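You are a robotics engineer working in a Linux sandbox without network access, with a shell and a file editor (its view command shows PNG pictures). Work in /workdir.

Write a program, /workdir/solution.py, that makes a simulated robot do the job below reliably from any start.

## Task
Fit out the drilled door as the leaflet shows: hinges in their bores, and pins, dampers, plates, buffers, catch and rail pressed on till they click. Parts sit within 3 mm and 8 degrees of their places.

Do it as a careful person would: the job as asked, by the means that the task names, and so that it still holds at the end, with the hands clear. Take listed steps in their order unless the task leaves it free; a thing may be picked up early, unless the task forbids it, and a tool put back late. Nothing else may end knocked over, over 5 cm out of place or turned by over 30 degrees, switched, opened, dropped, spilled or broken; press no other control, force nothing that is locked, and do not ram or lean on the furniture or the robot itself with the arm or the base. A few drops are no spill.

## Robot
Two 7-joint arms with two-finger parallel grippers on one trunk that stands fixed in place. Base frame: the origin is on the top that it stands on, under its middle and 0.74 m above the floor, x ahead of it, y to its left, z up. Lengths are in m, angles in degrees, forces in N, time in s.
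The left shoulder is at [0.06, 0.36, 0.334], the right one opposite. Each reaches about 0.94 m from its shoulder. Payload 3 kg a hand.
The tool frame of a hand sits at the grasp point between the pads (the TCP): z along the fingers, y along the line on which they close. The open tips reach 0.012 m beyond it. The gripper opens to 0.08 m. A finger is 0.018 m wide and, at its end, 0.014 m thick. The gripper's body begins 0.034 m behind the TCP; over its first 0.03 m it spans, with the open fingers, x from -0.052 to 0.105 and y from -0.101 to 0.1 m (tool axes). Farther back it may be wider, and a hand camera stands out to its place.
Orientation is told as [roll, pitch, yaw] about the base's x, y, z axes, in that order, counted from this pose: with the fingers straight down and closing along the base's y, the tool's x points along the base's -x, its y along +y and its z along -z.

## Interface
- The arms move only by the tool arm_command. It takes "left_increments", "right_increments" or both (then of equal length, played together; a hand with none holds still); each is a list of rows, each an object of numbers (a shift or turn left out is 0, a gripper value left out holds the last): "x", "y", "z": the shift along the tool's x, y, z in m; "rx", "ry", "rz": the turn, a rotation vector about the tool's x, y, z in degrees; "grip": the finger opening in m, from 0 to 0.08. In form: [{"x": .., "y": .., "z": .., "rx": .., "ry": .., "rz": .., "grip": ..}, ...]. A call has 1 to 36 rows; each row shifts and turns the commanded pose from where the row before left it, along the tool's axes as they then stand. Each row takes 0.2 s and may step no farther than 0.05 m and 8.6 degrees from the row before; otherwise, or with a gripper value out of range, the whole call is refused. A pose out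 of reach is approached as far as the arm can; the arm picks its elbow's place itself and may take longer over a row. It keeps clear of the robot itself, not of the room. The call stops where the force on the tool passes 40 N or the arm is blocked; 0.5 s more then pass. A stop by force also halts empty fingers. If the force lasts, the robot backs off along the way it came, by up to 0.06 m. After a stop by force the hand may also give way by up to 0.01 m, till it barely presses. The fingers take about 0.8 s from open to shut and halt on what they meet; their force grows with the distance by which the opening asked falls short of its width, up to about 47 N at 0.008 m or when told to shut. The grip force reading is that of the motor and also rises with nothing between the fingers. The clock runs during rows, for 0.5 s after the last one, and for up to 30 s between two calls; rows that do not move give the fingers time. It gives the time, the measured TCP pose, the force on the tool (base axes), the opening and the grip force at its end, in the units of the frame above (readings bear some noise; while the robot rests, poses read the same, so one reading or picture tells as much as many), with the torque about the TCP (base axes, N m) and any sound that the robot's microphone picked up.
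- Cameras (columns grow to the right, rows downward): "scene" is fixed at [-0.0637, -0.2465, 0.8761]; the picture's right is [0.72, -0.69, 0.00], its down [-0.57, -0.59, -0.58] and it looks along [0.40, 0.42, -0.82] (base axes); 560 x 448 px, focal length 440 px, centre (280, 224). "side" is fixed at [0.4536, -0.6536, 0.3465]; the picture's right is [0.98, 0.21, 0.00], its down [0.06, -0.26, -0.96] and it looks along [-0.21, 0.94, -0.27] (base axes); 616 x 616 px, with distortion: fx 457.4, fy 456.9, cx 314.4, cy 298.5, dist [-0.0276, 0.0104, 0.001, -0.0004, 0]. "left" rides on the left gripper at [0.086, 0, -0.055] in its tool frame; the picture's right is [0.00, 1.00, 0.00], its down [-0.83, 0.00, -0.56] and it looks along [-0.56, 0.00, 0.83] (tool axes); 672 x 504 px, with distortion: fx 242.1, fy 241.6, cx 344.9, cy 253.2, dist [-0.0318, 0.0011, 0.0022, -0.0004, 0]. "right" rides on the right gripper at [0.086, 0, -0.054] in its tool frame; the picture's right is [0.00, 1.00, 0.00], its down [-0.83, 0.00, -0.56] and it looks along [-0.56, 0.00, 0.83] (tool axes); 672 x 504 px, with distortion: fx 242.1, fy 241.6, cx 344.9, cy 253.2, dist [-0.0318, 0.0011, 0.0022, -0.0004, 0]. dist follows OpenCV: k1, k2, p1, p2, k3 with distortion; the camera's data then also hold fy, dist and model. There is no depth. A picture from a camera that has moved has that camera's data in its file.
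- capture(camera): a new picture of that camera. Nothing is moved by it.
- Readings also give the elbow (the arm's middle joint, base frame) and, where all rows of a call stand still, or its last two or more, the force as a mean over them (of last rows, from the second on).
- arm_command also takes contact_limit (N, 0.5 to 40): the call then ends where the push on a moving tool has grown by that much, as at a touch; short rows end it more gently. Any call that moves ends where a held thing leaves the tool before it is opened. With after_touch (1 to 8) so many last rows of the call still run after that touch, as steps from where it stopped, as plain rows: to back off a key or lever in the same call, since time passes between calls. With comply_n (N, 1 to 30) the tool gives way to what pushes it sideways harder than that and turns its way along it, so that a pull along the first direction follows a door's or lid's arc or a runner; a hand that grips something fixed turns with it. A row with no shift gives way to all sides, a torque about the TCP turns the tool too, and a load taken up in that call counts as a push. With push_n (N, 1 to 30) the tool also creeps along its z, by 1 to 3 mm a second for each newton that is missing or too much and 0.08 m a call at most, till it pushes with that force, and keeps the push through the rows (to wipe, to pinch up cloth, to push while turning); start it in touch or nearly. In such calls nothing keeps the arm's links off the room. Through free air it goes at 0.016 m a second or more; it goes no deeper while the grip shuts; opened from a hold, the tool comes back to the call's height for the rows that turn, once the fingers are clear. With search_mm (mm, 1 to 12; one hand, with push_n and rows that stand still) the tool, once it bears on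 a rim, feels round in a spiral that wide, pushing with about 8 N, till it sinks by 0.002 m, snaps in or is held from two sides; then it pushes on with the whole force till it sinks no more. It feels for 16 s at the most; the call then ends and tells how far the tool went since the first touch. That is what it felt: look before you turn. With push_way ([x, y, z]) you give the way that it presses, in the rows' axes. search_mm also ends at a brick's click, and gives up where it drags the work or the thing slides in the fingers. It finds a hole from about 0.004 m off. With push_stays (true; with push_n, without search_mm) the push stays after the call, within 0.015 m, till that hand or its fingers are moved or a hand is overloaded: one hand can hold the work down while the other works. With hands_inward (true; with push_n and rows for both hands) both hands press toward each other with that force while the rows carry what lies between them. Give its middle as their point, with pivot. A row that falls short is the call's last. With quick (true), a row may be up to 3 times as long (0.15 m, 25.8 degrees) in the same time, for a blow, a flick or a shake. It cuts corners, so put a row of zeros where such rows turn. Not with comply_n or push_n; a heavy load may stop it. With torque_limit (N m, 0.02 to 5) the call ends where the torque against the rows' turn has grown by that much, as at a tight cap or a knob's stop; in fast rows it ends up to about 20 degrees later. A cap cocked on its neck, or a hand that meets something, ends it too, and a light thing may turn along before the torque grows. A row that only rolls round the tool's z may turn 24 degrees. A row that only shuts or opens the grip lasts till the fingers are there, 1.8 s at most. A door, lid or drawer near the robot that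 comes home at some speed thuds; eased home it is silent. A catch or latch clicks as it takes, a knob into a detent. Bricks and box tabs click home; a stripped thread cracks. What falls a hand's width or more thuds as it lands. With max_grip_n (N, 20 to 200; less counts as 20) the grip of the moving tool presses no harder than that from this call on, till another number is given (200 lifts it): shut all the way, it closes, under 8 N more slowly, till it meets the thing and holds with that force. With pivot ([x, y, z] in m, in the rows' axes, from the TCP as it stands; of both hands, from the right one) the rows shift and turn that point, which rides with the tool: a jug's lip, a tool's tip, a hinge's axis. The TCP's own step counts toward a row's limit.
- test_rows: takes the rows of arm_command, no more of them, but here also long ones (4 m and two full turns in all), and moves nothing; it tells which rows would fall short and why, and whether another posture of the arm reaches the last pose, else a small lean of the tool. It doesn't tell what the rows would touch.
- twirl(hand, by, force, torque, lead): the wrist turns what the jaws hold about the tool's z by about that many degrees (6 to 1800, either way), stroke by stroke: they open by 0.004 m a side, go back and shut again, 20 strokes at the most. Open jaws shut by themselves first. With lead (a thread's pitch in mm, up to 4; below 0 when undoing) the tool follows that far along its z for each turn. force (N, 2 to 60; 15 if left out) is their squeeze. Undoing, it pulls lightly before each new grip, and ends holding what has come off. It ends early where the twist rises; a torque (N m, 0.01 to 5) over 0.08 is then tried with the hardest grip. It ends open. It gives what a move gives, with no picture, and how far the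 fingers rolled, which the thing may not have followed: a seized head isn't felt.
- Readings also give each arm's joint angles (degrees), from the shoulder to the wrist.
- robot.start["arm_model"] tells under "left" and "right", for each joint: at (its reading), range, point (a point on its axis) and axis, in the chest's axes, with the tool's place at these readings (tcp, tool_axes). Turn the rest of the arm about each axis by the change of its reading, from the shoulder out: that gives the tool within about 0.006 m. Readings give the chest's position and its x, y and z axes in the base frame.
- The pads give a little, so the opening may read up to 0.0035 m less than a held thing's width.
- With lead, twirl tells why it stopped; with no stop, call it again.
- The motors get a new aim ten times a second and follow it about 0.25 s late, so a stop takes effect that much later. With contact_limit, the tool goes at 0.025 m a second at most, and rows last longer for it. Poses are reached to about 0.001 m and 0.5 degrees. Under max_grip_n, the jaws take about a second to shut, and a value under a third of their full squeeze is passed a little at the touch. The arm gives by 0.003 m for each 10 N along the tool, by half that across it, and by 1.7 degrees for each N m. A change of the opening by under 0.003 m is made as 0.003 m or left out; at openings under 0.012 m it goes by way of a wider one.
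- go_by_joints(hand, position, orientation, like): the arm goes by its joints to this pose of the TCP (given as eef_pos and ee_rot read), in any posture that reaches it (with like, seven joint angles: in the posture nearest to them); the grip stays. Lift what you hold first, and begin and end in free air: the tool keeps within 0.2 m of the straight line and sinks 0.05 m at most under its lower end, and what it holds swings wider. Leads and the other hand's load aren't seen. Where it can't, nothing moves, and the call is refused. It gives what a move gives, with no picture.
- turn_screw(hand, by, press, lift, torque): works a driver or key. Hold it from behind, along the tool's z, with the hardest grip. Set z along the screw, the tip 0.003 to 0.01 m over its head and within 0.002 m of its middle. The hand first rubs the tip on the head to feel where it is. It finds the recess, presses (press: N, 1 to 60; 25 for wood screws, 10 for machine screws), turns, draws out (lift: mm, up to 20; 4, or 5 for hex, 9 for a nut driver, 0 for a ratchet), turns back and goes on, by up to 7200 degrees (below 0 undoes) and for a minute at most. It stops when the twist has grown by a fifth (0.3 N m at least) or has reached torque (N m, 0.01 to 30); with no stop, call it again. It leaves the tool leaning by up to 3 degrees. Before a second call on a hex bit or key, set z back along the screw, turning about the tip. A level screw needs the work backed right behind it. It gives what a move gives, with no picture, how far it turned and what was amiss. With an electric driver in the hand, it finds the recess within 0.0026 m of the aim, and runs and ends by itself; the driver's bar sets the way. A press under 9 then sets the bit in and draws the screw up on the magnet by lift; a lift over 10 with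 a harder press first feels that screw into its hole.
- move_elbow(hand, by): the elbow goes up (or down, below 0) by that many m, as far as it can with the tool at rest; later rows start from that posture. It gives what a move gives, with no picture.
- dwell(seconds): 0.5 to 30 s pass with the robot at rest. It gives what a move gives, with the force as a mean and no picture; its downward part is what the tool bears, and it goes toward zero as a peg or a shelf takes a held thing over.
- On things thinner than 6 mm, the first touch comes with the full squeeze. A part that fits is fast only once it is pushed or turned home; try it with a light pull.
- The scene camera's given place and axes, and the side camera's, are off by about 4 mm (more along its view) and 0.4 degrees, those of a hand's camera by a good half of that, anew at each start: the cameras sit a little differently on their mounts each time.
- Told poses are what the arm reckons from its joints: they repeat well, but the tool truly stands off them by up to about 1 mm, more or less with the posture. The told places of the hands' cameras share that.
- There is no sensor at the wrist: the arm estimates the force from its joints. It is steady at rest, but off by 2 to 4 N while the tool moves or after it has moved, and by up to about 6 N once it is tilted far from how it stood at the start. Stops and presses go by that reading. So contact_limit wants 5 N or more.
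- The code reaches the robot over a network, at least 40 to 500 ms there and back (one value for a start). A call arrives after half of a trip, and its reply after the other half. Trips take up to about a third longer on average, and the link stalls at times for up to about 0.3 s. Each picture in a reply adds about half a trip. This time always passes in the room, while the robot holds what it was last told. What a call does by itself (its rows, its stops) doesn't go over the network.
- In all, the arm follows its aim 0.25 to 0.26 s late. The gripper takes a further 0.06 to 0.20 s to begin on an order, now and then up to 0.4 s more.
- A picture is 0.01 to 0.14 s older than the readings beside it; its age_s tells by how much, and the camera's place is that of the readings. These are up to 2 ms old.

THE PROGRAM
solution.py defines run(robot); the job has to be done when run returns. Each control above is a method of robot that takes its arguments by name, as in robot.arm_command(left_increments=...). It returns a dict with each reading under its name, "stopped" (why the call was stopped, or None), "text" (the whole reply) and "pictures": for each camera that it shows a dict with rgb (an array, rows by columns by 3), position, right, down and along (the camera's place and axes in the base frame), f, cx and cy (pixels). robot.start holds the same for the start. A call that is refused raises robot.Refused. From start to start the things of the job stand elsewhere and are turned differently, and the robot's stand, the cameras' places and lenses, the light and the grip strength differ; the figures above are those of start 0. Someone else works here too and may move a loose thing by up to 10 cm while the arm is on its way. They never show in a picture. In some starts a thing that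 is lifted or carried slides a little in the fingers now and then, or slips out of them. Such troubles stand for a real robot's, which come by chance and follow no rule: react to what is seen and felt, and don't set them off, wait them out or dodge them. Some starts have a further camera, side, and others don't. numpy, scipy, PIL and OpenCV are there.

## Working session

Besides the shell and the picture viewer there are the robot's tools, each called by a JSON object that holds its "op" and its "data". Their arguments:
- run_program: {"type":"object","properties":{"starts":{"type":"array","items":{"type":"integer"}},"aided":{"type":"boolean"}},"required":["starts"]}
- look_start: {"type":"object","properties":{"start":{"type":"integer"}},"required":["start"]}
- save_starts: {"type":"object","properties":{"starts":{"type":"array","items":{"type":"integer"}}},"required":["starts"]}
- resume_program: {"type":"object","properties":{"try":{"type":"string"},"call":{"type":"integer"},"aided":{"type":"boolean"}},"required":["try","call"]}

Start 0 reads:
time: 0.0
left_eef_pos: [0.4102, 0.521, 0.2941]
left_ee_rot: [0.0, 0.0, 0.0]
left_contact_force: [-0.1, 0.1, 0.4]
left_moment: [-0.01, -0.01, -0.01]
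left_finger_gap: 0.0801
left_gripper_force: 0.0
left_joint angles: [-26.8, -26.0, 2.1, 151.0, 1.1, 55.0, -25.6]
left_elbow: [0.0039, 0.3281, 0.6541]
right_eef_pos: [0.6427, 0.0339, 0.2629]
right_ee_rot: [0.0, 0.0, 0.0]
right_contact_force: [0.1, -0.1, 0.1]
right_moment: [0.02, -0.01, 0.0]
right_finger_gap: 0.0801
right_gripper_force: 0.1
right_joint angles: [29.6, 31.1, 5.7, 84.7, -3.3, 64.3, 35.9]
right_elbow: [0.2589, -0.238, 0.562]
chest position: [0.0003, 0.0001, 0.3339]
chest axes: [[1.0, 0.0, 0.0], [0.0, 1.0, 0.0], [0.0, 0.0, 1.0]]
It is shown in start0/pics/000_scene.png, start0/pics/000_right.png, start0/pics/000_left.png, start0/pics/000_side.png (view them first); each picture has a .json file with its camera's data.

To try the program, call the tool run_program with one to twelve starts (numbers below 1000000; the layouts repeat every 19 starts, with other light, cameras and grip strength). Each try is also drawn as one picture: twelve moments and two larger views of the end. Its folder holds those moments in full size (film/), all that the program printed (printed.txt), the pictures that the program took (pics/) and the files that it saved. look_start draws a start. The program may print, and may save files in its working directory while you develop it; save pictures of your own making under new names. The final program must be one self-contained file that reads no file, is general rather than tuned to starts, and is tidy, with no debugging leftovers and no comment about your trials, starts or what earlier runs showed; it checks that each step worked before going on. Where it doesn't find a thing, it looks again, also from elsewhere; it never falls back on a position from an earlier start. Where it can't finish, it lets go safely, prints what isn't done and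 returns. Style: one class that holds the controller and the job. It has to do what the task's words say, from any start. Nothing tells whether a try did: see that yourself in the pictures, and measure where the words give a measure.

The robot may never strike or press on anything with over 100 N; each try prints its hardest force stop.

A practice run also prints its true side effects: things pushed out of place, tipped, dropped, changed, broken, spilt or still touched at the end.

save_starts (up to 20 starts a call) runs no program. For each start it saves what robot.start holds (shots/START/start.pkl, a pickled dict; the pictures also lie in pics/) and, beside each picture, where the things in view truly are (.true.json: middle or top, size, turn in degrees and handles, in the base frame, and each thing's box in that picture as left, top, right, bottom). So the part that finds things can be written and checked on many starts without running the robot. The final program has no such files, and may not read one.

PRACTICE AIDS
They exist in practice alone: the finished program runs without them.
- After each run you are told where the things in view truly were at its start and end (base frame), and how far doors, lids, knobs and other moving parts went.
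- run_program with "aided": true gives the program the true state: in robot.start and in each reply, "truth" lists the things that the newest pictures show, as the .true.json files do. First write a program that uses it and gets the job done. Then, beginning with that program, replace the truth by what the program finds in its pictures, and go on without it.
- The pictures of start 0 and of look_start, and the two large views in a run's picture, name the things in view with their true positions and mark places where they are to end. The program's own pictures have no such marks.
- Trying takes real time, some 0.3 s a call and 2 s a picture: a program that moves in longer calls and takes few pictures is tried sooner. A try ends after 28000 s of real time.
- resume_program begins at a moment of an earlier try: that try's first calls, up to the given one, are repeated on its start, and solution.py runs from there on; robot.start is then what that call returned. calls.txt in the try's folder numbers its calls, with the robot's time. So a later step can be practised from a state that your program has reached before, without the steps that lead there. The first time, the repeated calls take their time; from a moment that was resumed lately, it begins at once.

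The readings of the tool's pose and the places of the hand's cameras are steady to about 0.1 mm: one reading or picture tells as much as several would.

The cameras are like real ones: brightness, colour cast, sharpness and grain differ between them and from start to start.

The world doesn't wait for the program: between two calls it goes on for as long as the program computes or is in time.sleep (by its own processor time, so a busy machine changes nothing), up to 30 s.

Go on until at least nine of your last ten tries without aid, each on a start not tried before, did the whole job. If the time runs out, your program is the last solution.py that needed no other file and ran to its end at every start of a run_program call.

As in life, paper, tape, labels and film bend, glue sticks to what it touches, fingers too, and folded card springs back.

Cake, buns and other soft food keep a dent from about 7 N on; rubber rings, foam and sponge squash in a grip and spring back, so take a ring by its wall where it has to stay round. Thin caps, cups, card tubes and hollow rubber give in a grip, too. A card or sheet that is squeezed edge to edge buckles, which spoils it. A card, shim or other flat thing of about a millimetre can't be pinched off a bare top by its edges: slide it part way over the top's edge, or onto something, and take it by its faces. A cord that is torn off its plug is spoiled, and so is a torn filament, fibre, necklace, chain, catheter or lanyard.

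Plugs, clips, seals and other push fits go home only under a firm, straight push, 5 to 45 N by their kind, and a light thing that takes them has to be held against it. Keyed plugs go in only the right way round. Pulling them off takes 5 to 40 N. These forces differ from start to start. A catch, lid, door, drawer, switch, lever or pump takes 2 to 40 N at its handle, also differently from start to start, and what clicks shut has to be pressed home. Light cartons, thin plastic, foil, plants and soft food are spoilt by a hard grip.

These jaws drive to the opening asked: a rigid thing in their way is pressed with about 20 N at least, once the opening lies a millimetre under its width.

```bash
cd /workdir; ls -laR . | head -60; cat start0/pics/*.json; nproc; free -g; python3 -c "import cv2, scipy, numpy; print(cv2.__version__, scipy.__version__, numpy.__version__)"
```

```text
.:
total 16
drwxr-xr-x  4 agent agent 4096 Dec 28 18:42 .
drwxr-xr-x 22 root  root  4096 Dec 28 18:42 ..
drwxr-xr-x  2 agent agent 4096 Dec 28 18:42 pics
drwxr-xr-x  3 agent agent 4096 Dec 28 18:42 start0

./pics:
total 8
drwxr-xr-x 2 agent agent 4096 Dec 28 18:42 .
drwxr-xr-x 4 agent agent 4096 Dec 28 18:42 ..

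./start0:
total 12
drwxr-xr-x 3 agent agent 4096 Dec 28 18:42 .
drwxr-xr-x 4 agent agent 4096 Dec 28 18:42 ..
drwxr-xr-x 2 agent agent 4096 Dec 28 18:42 pics

./start0/pics:
total 1872
drwxr-xr-x 2 agent agent   4096 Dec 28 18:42 .
drwxr-xr-x 3 agent agent   4096 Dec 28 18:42 ..
-rw-r--r-- 1 agent agent    273 Jan  1  1970 000_left.json
-rw-r--r-- 1 agent agent 493245 Jan  1  1970 000_left.png
-rw-r--r-- 1 agent agent    273 Jan  1  1970 000_right.json
-rw-r--r-- 1 agent agent 440513 Jan  1  1970 000_right.png
-rw-r--r-- 1 agent agent    200 Jan  1  1970 000_scene.json
-rw-r--r-- 1 agent agent 413393 Jan  1  1970 000_scene.png
-rw-r--r-- 1 agent agent    275 Jan  1  1970 000_side.json
-rw-r--r-- 1 agent agent 537988 Jan  1  1970 000_side.png
{"position": [0.3257, 0.522, 0.3492], "right": [0.0001, 1.0, -0.0015], "down": [0.8267, 0.0008, 0.5627], "along": [0.5627, -0.0013, -0.8267], "f": 242.1, "cx": 344.9, "cy": 253.2, "fy": 241.6, "dist": [-0.0318, 0.0011, 0.0022, -0.0004, 0], "model": "radial", "age_s": 0.05}{"position": [0.5574, 0.0335, 0.3181], "right": [-0.0003, 1.0, -0.0011], "down": [0.8264, 0.0008, 0.563], "along": [0.563, -0.0007, -0.8264], "f": 242.1, "cx": 344.9, "cy": 253.2, "fy": 241.6, "dist": [-0.0318, 0.0011, 0.0022, -0.0004, 0], "model": "radial", "age_s": 0.04}{"position": [-0.0637, -0.2465, 0.8761], "right": [0.7215, -0.6924, 0.0], "down": [-0.5663, -0.5901, -0.5754], "along": [0.3984, 0.4151, -0.8179], "f": 440.4, "cx": 280.0, "cy": 224.0, "age_s": 0.052}{"position": [0.4536, -0.6536, 0.3465], "right": [0.9768, 0.2143, 0.0], "down": [0.0573, -0.2611, -0.9636], "along": [-0.2065, 0.9412, -0.2673], "f": 457.4, "cx": 314.4, "cy": 298.5, "fy": 456.9, "dist": [-0.0276, 0.0104, 0.001, -0.0004, 0], "model": "radial", "age_s": 0.03}2
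               total        used        free      shared  buff/cache   available
Mem:               3           0           3           0           0           3
Swap:              0           0           0
4.12.0 1.16.1 2.3.5
```

View /workdir/start0/pics/000_scene.png

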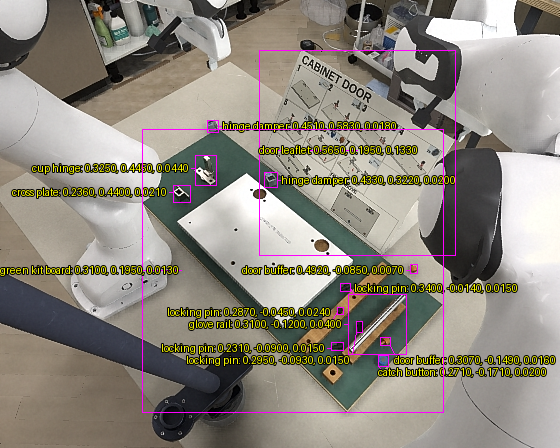

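View /workdir/start0/pics/000_right.png

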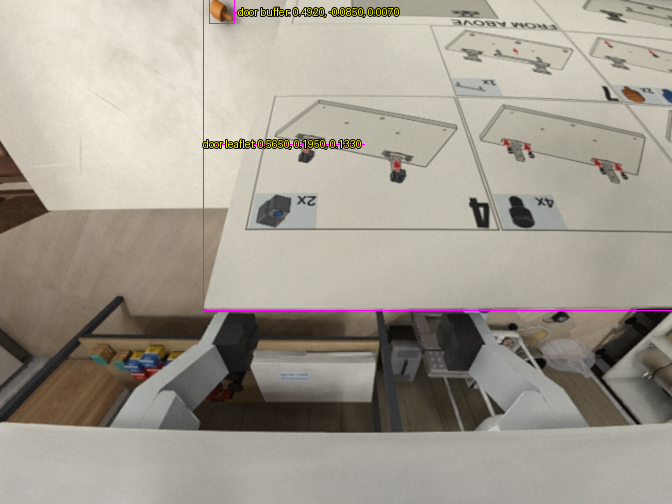

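View /workdir/start0/pics/000_left.png

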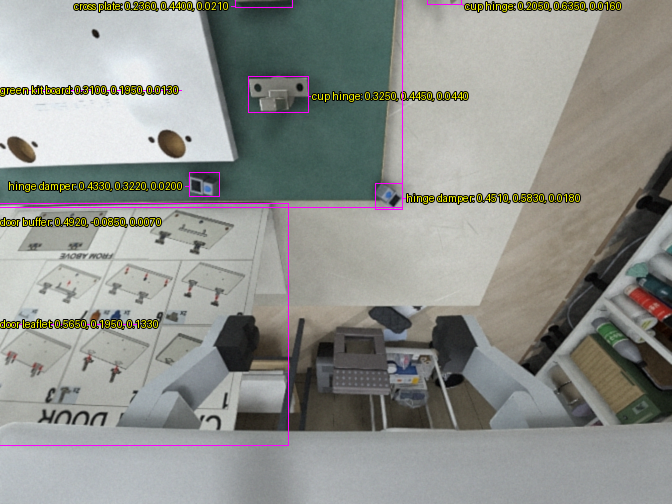

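View /workdir/start0/pics/000_side.png

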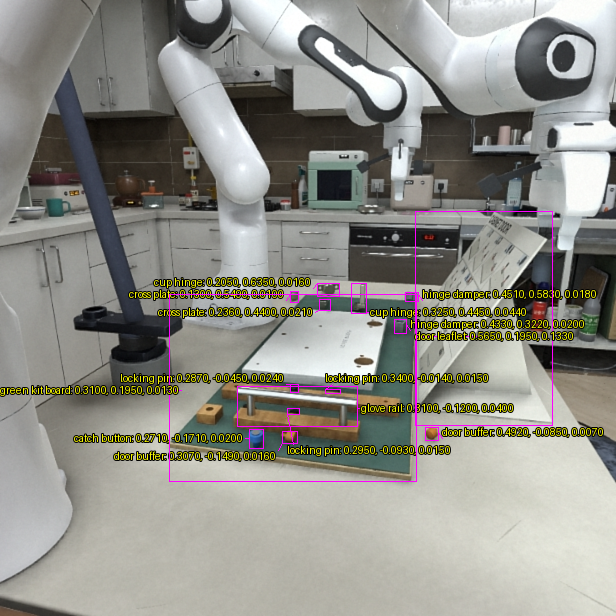

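{"op": "save_starts", "data": {"starts": [0,1,2,3,4,5,6,7,8,9,10,11,12,13,14,15,16,17,18]}}

```text
shots/0: start.pkl, pics/000_scene.true.json, pics/000_right.true.json, pics/000_left.true.json, pics/000_side.true.json
shots/1: start.pkl, pics/000_scene.true.json, pics/000_right.true.json, pics/000_left.true.json, pics/000_side.true.json
shots/2: start.pkl, pics/000_scene.true.json, pics/000_right.true.json, pics/000_left.true.json, pics/000_side.true.json
shots/3: start.pkl, pics/000_scene.true.json, pics/000_right.true.json, pics/000_left.true.json, pics/000_side.true.json
shots/4: start.pkl, pics/000_scene.true.json, pics/000_right.true.json, pics/000_left.true.json, pics/000_side.true.json
shots/5: start.pkl, pics/000_scene.true.json, pics/000_right.true.json, pics/000_left.true.json, pics/000_side.true.json
shots/6: start.pkl, pics/000_scene.true.json, pics/000_right.true.json, pics/000_left.true.json, pics/000_side.true.json
shots/7: start.pkl, pics/000_scene.true.json, pics/000_right.true.json, pics/000_left.true.json, pics/000_side.true.json
shots/8: start.pkl, pics/000_scene.true.json, pics/000_right.true.json, pics/000_left.true.json, pics/000_side.true.json
shots/9: start.pkl, pics/000_scene.true.json, pics/000_right.true.json, pics/000_left.true.json, pics/000_side.true.json
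shots/10: start.pkl, pics/000_scene.true.json, pics/000_right.true.json, pics/000_left.true.json, pics/000_side.true.json
shots/11: start.pkl, pics/000_scene.true.json, pics/000_right.true.json, pics/000_left.true.json, pics/000_side.true.json
shots/12: start.pkl, pics/000_scene.true.json, pics/000_right.true.json, pics/000_left.true.json, pics/000_side.true.json
shots/13: start.pkl, pics/000_scene.true.json, pics/000_right.true.json, pics/000_left.true.json, pics/000_side.true.json
shots/14: start.pkl, pics/000_scene.true.json, pics/000_right.true.json, pics/000_left.true.json, pics/000_side.true.json
shots/15: start.pkl, pics/000_scene.true.json, pics/000_right.true.json, pics/000_left.true.json, pics/000_side.true.json
shots/16: start.pkl, pics/000_scene.true.json, pics/000_right.true.json, pics/000_left.true.json, pics/000_side.true.json
shots/17: start.pkl, pics/000_scene.true.json, pics/000_right.true.json, pics/000_left.true.json, pics/000_side.true.json
shots/18: start.pkl, pics/000_scene.true.json, pics/000_right.true.json, pics/000_left.true.json, pics/000_side.true.json
```

```bash
cd /workdir; ls shots/0 shots/0/pics; for c in scene right left side; do echo $c; cat shots/0/pics/000_$c.true.json; echo; done; python3 -c "
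import pickle
d=pickle.load(open('shots/0/start.pkl','rb'))
for k,v in d.items():
    if k=='pictures':
        for c,p in v.items(): print(c,{a:(b.shape if hasattr(b,'shape') else b) for a,b in p.items()})
    else: print(k,repr(v))
"
```

```text
shots/0:
pics
start.pkl

shots/0/pics:
000_left.json
000_left.png
000_left.true.json
000_right.json
000_right.png
000_right.true.json
000_scene.json
000_scene.png
000_scene.true.json
000_side.json
000_side.png
000_side.true.json
scene
{"time_s": 0.0, "things": [{"name": "cup hinge", "centre": [0.205, 0.635, 0.016], "size": [0.066, 0.034, 0.07], "yaw": 27.0, "tilt": 92, "foot_top_z": [-0.002, 0.035]}, {"name": "cup hinge", "centre": [0.325, 0.445, 0.044], "size": [0.066, 0.034, 0.07], "yaw": -90.0, "tilt": 0, "foot_top_z": [0.009, 0.079], "box": [195, 155, 216, 185]}, {"name": "hinge damper", "centre": [0.451, 0.583, 0.018], "size": [0.022, 0.031, 0.022], "yaw": -39.0, "tilt": 23, "foot_top_z": [0.0, 0.035], "box": [207, 120, 218, 132]}, {"name": "cross plate", "centre": [0.236, 0.44, 0.021], "size": [0.052, 0.021, 0.024], "yaw": -90.0, "tilt": 0, "foot_top_z": [0.009, 0.033], "box": [173, 185, 190, 202]}, {"name": "hinge damper", "centre": [0.433, 0.322, 0.02], "size": [0.022, 0.031, 0.022], "yaw": 163.0, "tilt": 0, "foot_top_z": [0.009, 0.031], "box": [264, 172, 277, 187]}, {"name": "cross plate", "centre": [0.13, 0.549, 0.01], "size": [0.052, 0.021, 0.024], "yaw": 106.0, "tilt": 90, "foot_top_z": [0.0, 0.021]}, {"name": "locking pin", "centre": [0.231, -0.09, 0.015], "size": [0.012, 0.012, 0.022], "yaw": 60.0, "tilt": 90, "foot_top_z": [0.008, 0.022], "box": [331, 342, 343, 350]}, {"name": "locking pin", "centre": [0.34, -0.014, 0.015], "size": [0.012, 0.012, 0.022], "yaw": 76.0, "tilt": 90, "foot_top_z": [0.008, 0.022], "box":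 [340, 283, 350, 291]}, {"name": "locking pin", "centre": [0.287, -0.045, 0.024], "size": [0.012, 0.012, 0.022], "yaw": -90.0, "tilt": 0, "foot_top_z": [0.013, 0.035], "box": [337, 307, 343, 314]}, {"name": "locking pin", "centre": [0.295, -0.093, 0.015], "size": [0.012, 0.012, 0.022], "yaw": 136.0, "tilt": 90, "foot_top_z": [0.008, 0.022], "box": [356, 321, 362, 332]}, {"name": "door buffer", "centre": [0.307, -0.149, 0.016], "size": [0.014, 0.014, 0.02], "yaw": 79.0, "tilt": 90, "foot_top_z": [0.008, 0.025], "box": [380, 337, 390, 345]}, {"name": "door buffer", "centre": [0.492, -0.085, 0.007], "size": [0.014, 0.014, 0.02], "yaw": -121.0, "tilt": 90, "foot_top_z": [0.0, 0.014], "box": [410, 264, 417, 273]}, {"name": "catch button", "centre": [0.271, -0.171, 0.02], "size": [0.018, 0.018, 0.022], "yaw": -100.0, "tilt": 0, "foot_top_z": [0.009, 0.031], "box": [378, 355, 388, 366]}, {"name": "glove rail", "centre": [0.31, -0.12, 0.04], "size": [0.164, 0.012, 0.051], "yaw": 0.0, "tilt": 0, "foot_top_z": [0.014, 0.065], "box": [348, 294, 406, 354]}, {"name": "door leaflet", "centre": [0.565, 0.195, 0.133], "size": [0.42, 0.193, 0.265], "yaw": -90.0, "tilt": 0, "foot_top_z": [0.0, 0.265], "box": [259, 50, 455, 255]}, {"name": "green kit board", "centre": [0.31, 0.195, 0.013], "size": [0.76, 0.31, 0.025], "yaw": -90.0, "tilt": 0, "foot_top_z": [0.0, 0.025], "box": [142, 129, 443, 412]}]}
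right
{"time_s": 0.0, "things": [{"name": "cup hinge", "centre": [0.205, 0.635, 0.016], "size": [0.066, 0.034, 0.07], "yaw": 27.0, "tilt": 92, "foot_top_z": [-0.002, 0.035]}, {"name": "cup hinge", "centre": [0.325, 0.445, 0.044], "size": [0.066, 0.034, 0.07], "yaw": -90.0, "tilt": 0, "foot_top_z": [0.009, 0.079]}, {"name": "hinge damper", "centre": [0.451, 0.583, 0.018], "size": [0.022, 0.031, 0.022], "yaw": -39.0, "tilt": 23, "foot_top_z": [0.0, 0.035]}, {"name": "cross plate", "centre": [0.236, 0.44, 0.021], "size": [0.052, 0.021, 0.024], "yaw": -90.0, "tilt": 0, "foot_top_z": [0.009, 0.033]}, {"name": "hinge damper", "centre": [0.433, 0.322, 0.02], "size": [0.022, 0.031, 0.022], "yaw": 163.0, "tilt": 0, "foot_top_z": [0.009, 0.031]}, {"name": "cross plate", "centre": [0.13, 0.549, 0.01], "size": [0.052, 0.021, 0.024], "yaw": 106.0, "tilt": 90, "foot_top_z": [0.0, 0.021]}, {"name": "locking pin", "centre": [0.231, -0.09, 0.015], "size": [0.012, 0.012, 0.022], "yaw": 60.0, "tilt": 90, "foot_top_z": [0.008, 0.022]}, {"name": "locking pin", "centre": [0.34, -0.014, 0.015], "size": [0.012, 0.012, 0.022], "yaw": 76.0, "tilt": 90, "foot_top_z": [0.008, 0.022]}, {"name": "locking pin", "centre": [0.287, -0.045, 0.024], "size": [0.012, 0.012, 0.022], "yaw": -90.0, "tilt": 0, "foot_top_z": [0.013, 0.035]}, {"name": "locking pin", "centre": [0.295, -0.093, 0.015], "size": [0.012, 0.012, 0.022], "yaw": 136.0, "tilt": 90, "foot_top_z": [0.008, 0.022]}, {"name": "door buffer", "centre": [0.307, -0.149, 0.016], "size": [0.014, 0.014, 0.02], "yaw": 79.0, "tilt": 90, "foot_top_z": [0.008, 0.025]}, {"name": "door buffer", "centre": [0.492, -0.085, 0.007], "size": [0.014, 0.014, 0.02], "yaw": -121.0, "tilt": 90, "foot_top_z": [0.0, 0.014], "box": [209, -1, 234, 23]}, {"name": "catch button",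 "centre": [0.271, -0.171, 0.02], "size": [0.018, 0.018, 0.022], "yaw": -100.0, "tilt": 0, "foot_top_z": [0.009, 0.031]}, {"name": "glove rail", "centre": [0.31, -0.12, 0.04], "size": [0.164, 0.012, 0.051], "yaw": 0.0, "tilt": 0, "foot_top_z": [0.014, 0.065]}, {"name": "door leaflet", "centre": [0.565, 0.195, 0.133], "size": [0.42, 0.193, 0.265], "yaw": -90.0, "tilt": 0, "foot_top_z": [0.0, 0.265], "box": [203, -19, 705, 310]}, {"name": "green kit board", "centre": [0.31, 0.195, 0.013], "size": [0.76, 0.31, 0.025], "yaw": -90.0, "tilt": 0, "foot_top_z": [0.0, 0.025]}]}
left
{"time_s": 0.0, "things": [{"name": "cup hinge", "centre": [0.205, 0.635, 0.016], "size": [0.066, 0.034, 0.07], "yaw": 27.0, "tilt": 92, "foot_top_z": [-0.002, 0.035], "box": [427, -23, 461, 4]}, {"name": "cup hinge", "centre": [0.325, 0.445, 0.044], "size": [0.066, 0.034, 0.07], "yaw": -90.0, "tilt": 0, "foot_top_z": [0.009, 0.079], "box": [248, 76, 308, 112]}, {"name": "hinge damper", "centre": [0.451, 0.583, 0.018], "size": [0.022, 0.031, 0.022], "yaw": -39.0, "tilt": 23, "foot_top_z": [0.0, 0.035], "box": [375, 183, 402, 209]}, {"name": "cross plate", "centre": [0.236, 0.44, 0.021], "size": [0.052, 0.021, 0.024], "yaw": -90.0, "tilt": 0, "foot_top_z": [0.009, 0.033], "box": [235, -24, 292, 7]}, {"name": "hinge damper", "centre": [0.433, 0.322, 0.02], "size": [0.022, 0.031, 0.022], "yaw": 163.0, "tilt": 0, "foot_top_z": [0.009, 0.031], "box": [189, 172, 219, 196]}, {"name": "cross plate", "centre": [0.13, 0.549, 0.01], "size": [0.052, 0.021, 0.024], "yaw": 106.0, "tilt": 90, "foot_top_z": [0.0, 0.021]}, {"name": "locking pin", "centre": [0.231, -0.09, 0.015], "size": [0.012, 0.012, 0.022], "yaw": 60.0, "tilt": 90, "foot_top_z": [0.008, 0.022]}, {"name": "locking pin", "centre": [0.34, -0.014, 0.015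], "size": [0.012, 0.012, 0.022], "yaw": 76.0, "tilt": 90, "foot_top_z": [0.008, 0.022]}, {"name": "locking pin", "centre": [0.287, -0.045, 0.024], "size": [0.012, 0.012, 0.022], "yaw": -90.0, "tilt": 0, "foot_top_z": [0.013, 0.035]}, {"name": "locking pin", "centre": [0.295, -0.093, 0.015], "size": [0.012, 0.012, 0.022], "yaw": 136.0, "tilt": 90, "foot_top_z": [0.008, 0.022]}, {"name": "door buffer", "centre": [0.307, -0.149, 0.016], "size": [0.014, 0.014, 0.02], "yaw": 79.0, "tilt": 90, "foot_top_z": [0.008, 0.025]}, {"name": "door buffer", "centre": [0.492, -0.085, 0.007], "size": [0.014, 0.014, 0.02], "yaw": -121.0, "tilt": 90, "foot_top_z": [0.0, 0.014], "box": [-17, 216, -4, 225]}, {"name": "catch button", "centre": [0.271, -0.171, 0.02], "size": [0.018, 0.018, 0.022], "yaw": -100.0, "tilt": 0, "foot_top_z": [0.009, 0.031]}, {"name": "glove rail", "centre": [0.31, -0.12, 0.04], "size": [0.164, 0.012, 0.051], "yaw": 0.0, "tilt": 0, "foot_top_z": [0.014, 0.065]}, {"name": "door leaflet", "centre": [0.565, 0.195, 0.133], "size": [0.42, 0.193, 0.265], "yaw": -90.0, "tilt": 0, "foot_top_z": [0.0, 0.265], "box": [-16, 203, 288, 445]}, {"name": "green kit board", "centre": [0.31, 0.195, 0.013], "size": [0.76, 0.31, 0.025], "yaw": -90.0, "tilt": 0, "foot_top_z": [0.0, 0.025], "box": [-16, -24, 402, 207]}]}
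side
{"time_s": 0.0, "things": [{"name": "cup hinge", "centre": [0.205, 0.635, 0.016], "size": [0.066, 0.034, 0.07], "yaw": 27.0, "tilt": 92, "foot_top_z": [-0.002, 0.035], "box": [317, 283, 339, 296]}, {"name": "cup hinge", "centre": [0.325, 0.445, 0.044], "size": [0.066, 0.034, 0.07], "yaw": -90.0, "tilt": 0, "foot_top_z": [0.009, 0.079], "box": [351, 283, 366, 313]}, {"name": "hinge damper", "centre": [0.451, 0.583, 0.018], "size": [0.022, 0.031, 0.022], "yaw": -39.0, "tilt": 23, "foot_top_z": [0.0, 0.035], "box": [405, 292, 418, 301]}, {"name": "cross plate", "centre": [0.236, 0.44, 0.021], "size": [0.052, 0.021, 0.024], "yaw": -90.0, "tilt": 0, "foot_top_z": [0.009, 0.033], "box": [319, 299, 330, 310]}, {"name": "hinge damper", "centre": [0.433, 0.322, 0.02], "size": [0.022, 0.031, 0.022], "yaw": 163.0, "tilt": 0, "foot_top_z": [0.009, 0.031], "box": [394, 319, 406, 333]}, {"name": "cross plate", "centre": [0.13, 0.549, 0.01], "size": [0.052, 0.021, 0.024], "yaw": 106.0, "tilt": 90, "foot_top_z": [0.0, 0.021], "box": [290, 291, 298, 302]}, {"name": "locking pin", "centre": [0.231, -0.09, 0.015], "size": [0.012, 0.012, 0.022], "yaw": 60.0, "tilt": 90, "foot_top_z": [0.008, 0.022]}, {"name": "locking pin", "centre": [0.34, -0.014, 0.015], "size": [0.012, 0.012, 0.022], "yaw": 76.0, "tilt": 90, "foot_top_z": [0.008, 0.022], "box": [325, 389, 340, 393]}, {"name": "locking pin", "centre": [0.287, -0.045, 0.024], "size": [0.012, 0.012, 0.022], "yaw": -90.0, "tilt": 0, "foot_top_z": [0.013, 0.035], "box": [290, 384, 298, 392]}, {"name": "locking pin", "centre": [0.295, -0.093, 0.015], "size": [0.012, 0.012, 0.022], "yaw": 136.0, "tilt": 90, "foot_top_z": [0.008, 0.022], "box": [287, 408, 299, 414]}, {"name": "door buffer", "centre": [0.307, -0.149, 0.016], "size": [0.014,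 0.014, 0.02], "yaw": 79.0, "tilt": 90, "foot_top_z": [0.008, 0.025], "box": [282, 431, 297, 443]}, {"name": "door buffer", "centre": [0.492, -0.085, 0.007], "size": [0.014, 0.014, 0.02], "yaw": -121.0, "tilt": 90, "foot_top_z": [0.0, 0.014], "box": [425, 427, 438, 440]}, {"name": "catch button", "centre": [0.271, -0.171, 0.02], "size": [0.018, 0.018, 0.022], "yaw": -100.0, "tilt": 0, "foot_top_z": [0.009, 0.031], "box": [249, 429, 263, 448]}, {"name": "glove rail", "centre": [0.31, -0.12, 0.04], "size": [0.164, 0.012, 0.051], "yaw": 0.0, "tilt": 0, "foot_top_z": [0.014, 0.065], "box": [237, 386, 357, 426]}, {"name": "door leaflet", "centre": [0.565, 0.195, 0.133], "size": [0.42, 0.193, 0.265], "yaw": -90.0, "tilt": 0, "foot_top_z": [0.0, 0.265], "box": [415, 211, 552, 425]}, {"name": "green kit board", "centre": [0.31, 0.195, 0.013], "size": [0.76, 0.31, 0.025], "yaw": -90.0, "tilt": 0, "foot_top_z": [0.0, 0.025], "box": [169, 294, 416, 481]}]}
stopped None
text 'time: 0.0\nleft_eef_pos: [0.4102, 0.521, 0.2941]\nleft_ee_rot: [0.0, 0.0, 0.0]\nleft_contact_force: [-0.1, 0.1, 0.4]\nleft_moment: [-0.01, -0.01, -0.01]\nleft_finger_gap: 0.0801\nleft_gripper_force: 0.0\nleft_joint angles: [-26.8, -26.0, 2.1, 151.0, 1.1, 55.0, -25.6]\nleft_elbow: [0.0039, 0.3281, 0.6541]\nright_eef_pos: [0.6427, 0.0339, 0.2629]\nright_ee_rot: [0.0, 0.0, 0.0]\nright_contact_force: [0.1, -0.1, 0.1]\nright_moment: [0.02, -0.01, 0.0]\nright_finger_gap: 0.0801\nright_gripper_force: 0.1\nright_joint angles: [29.6, 31.1, 5.7, 84.7, -3.3, 64.3, 35.9]\nright_elbow: [0.2589, -0.238, 0.562]\nchest position: [0.0003, 0.0001, 0.3339]\nchest axes: [[1.0, 0.0, 0.0], [0.0, 1.0, 0.0], [0.0, 0.0, 1.0]]'
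time 0.0
left_eef_pos [0.4102, 0.521, 0.2941]
left_ee_rot [0.0, 0.0, 0.0]
left_contact_force [-0.1, 0.1, 0.4]
left_moment [-0.01, -0.01, -0.01]
left_finger_gap 0.0801
left_gripper_force 0.0
left_joint angles [-26.8, -26.0, 2.1, 151.0, 1.1, 55.0, -25.6]
left_elbow [0.0039, 0.3281, 0.6541]
right_eef_pos [0.6427, 0.0339, 0.2629]
right_ee_rot [0.0, 0.0, 0.0]
right_contact_force [0.1, -0.1, 0.1]
right_moment [0.02, -0.01, 0.0]
right_finger_gap 0.0801
right_gripper_force 0.1
right_joint angles [29.6, 31.1, 5.7, 84.7, -3.3, 64.3, 35.9]
right_elbow [0.2589, -0.238, 0.562]
chest position [0.0003, 0.0001, 0.3339]
chest axes [[1.0, 0.0, 0.0], [0.0, 1.0, 0.0], [0.0, 0.0, 1.0]]
scene {'position': (3,), 'right': (3,), 'down': (3,), 'along': (3,), 'f': 440.4, 'cx': 280.0, 'cy': 224.0, 'age_s': 0.052, 'rgb': (448, 560, 3)}
right {'position': (3,), 'right': (3,), 'down': (3,), 'along': (3,), 'f': 242.1, 'cx': 344.9, 'cy': 253.2, 'fy': 241.6, 'dist': (5,), 'model': 'radial', 'age_s': 0.04, 'rgb': (504, 672, 3)}
left {'position': (3,), 'right': (3,), 'down': (3,), 'along': (3,), 'f': 242.1, 'cx': 344.9, 'cy': 253.2, 'fy': 241.6, 'dist': (5,), 'model': 'radial', 'age_s': 0.05, 'rgb': (504, 672, 3)}
side {'position': (3,), 'right': (3,), 'down': (3,), 'along': (3,), 'f': 457.4, 'cx': 314.4, 'cy': 298.5, 'fy': 456.9, 'dist': (5,), 'model': 'radial', 'age_s': 0.03, 'rgb': (616, 616, 3)}
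arm_model {'left': {'at': [-26.81, -25.98, 2.08, 151.03, 1.13, 54.97, -25.62], 'range': [[-164.0, 164.0], [-99.0, 99.0], [-164.0, 164.0], [6.0, 174.0], [-164.0, 164.0], [-33.0, 179.0], [-209.0, 119.0]], 'point': [[0.06, 0.36, 0.0], [0.06, 0.36, 0.0], [-0.0635, 0.2976, 0.2841], [0.004, 0.3283, 0.3202], [0.3309, 0.483, 0.1672], [0.3309, 0.483, 0.1672], [0.4103, 0.521, 0.0601]], 'axis': [[0.0, 0.0, -1.0], [-0.451, 0.8925, 0.0], [0.3909, 0.1976, -0.899], [-0.4215, 0.9067, 0.0159], [-0.7384, -0.3534, 0.5744], [-0.4319, 0.9019, -0.0002], [0.0003, 0.0004, 1.0]], 'slides': [False, False, False, False, False, False, False], 'tcp': [0.4102, 0.5209, -0.0399], 'tool_axes': [[-1.0, 0.0006, 0.0003], [0.0006, 1.0, -0.0004], [-0.0003, -0.0004, -1.0]]}, 'right': {'at': [29.58, 31.12, 5.68, 84.72, -3.26, 64.31, 35.88], 'range': [[-164.0, 164.0], [-99.0, 99.0], [-164.0, 164.0], [6.0, 174.0], [-164.0, 164.0], [-33.0, 179.0], [-209.0, 119.0]], 'point': [[0.06, -0.36, 0.0], [0.06, -0.36, 0.0], [0.2021, -0.2794, 0.2705], [0.2591, -0.2376, 0.2281], [0.5713, -0.0177, 0.1359], [0.5713, -0.0177, 0.1359], [0.6426, 0.0339, 0.029]], 'axis': [[0.0, 0.0, 1.0], [-0.4936, 0.8697, 0.0], [0.4495, 0.2552, 0.856], [-0.565, 0.8235, 0.0512], [0.7304, 0.528, -0.4333], [-0.5859, 0.8104, -0.0001], [0.0002, 0.0, -1.0]], 'slides': [False, False, False, False, False, False, False], 'tcp': [0.6426, 0.0339, -0.071], 'tool_axes': [[-1.0, 0.0003, -0.0002], [0.0003, 1.0, 0.0], [0.0002, 0.0, -1.0]]}}
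```

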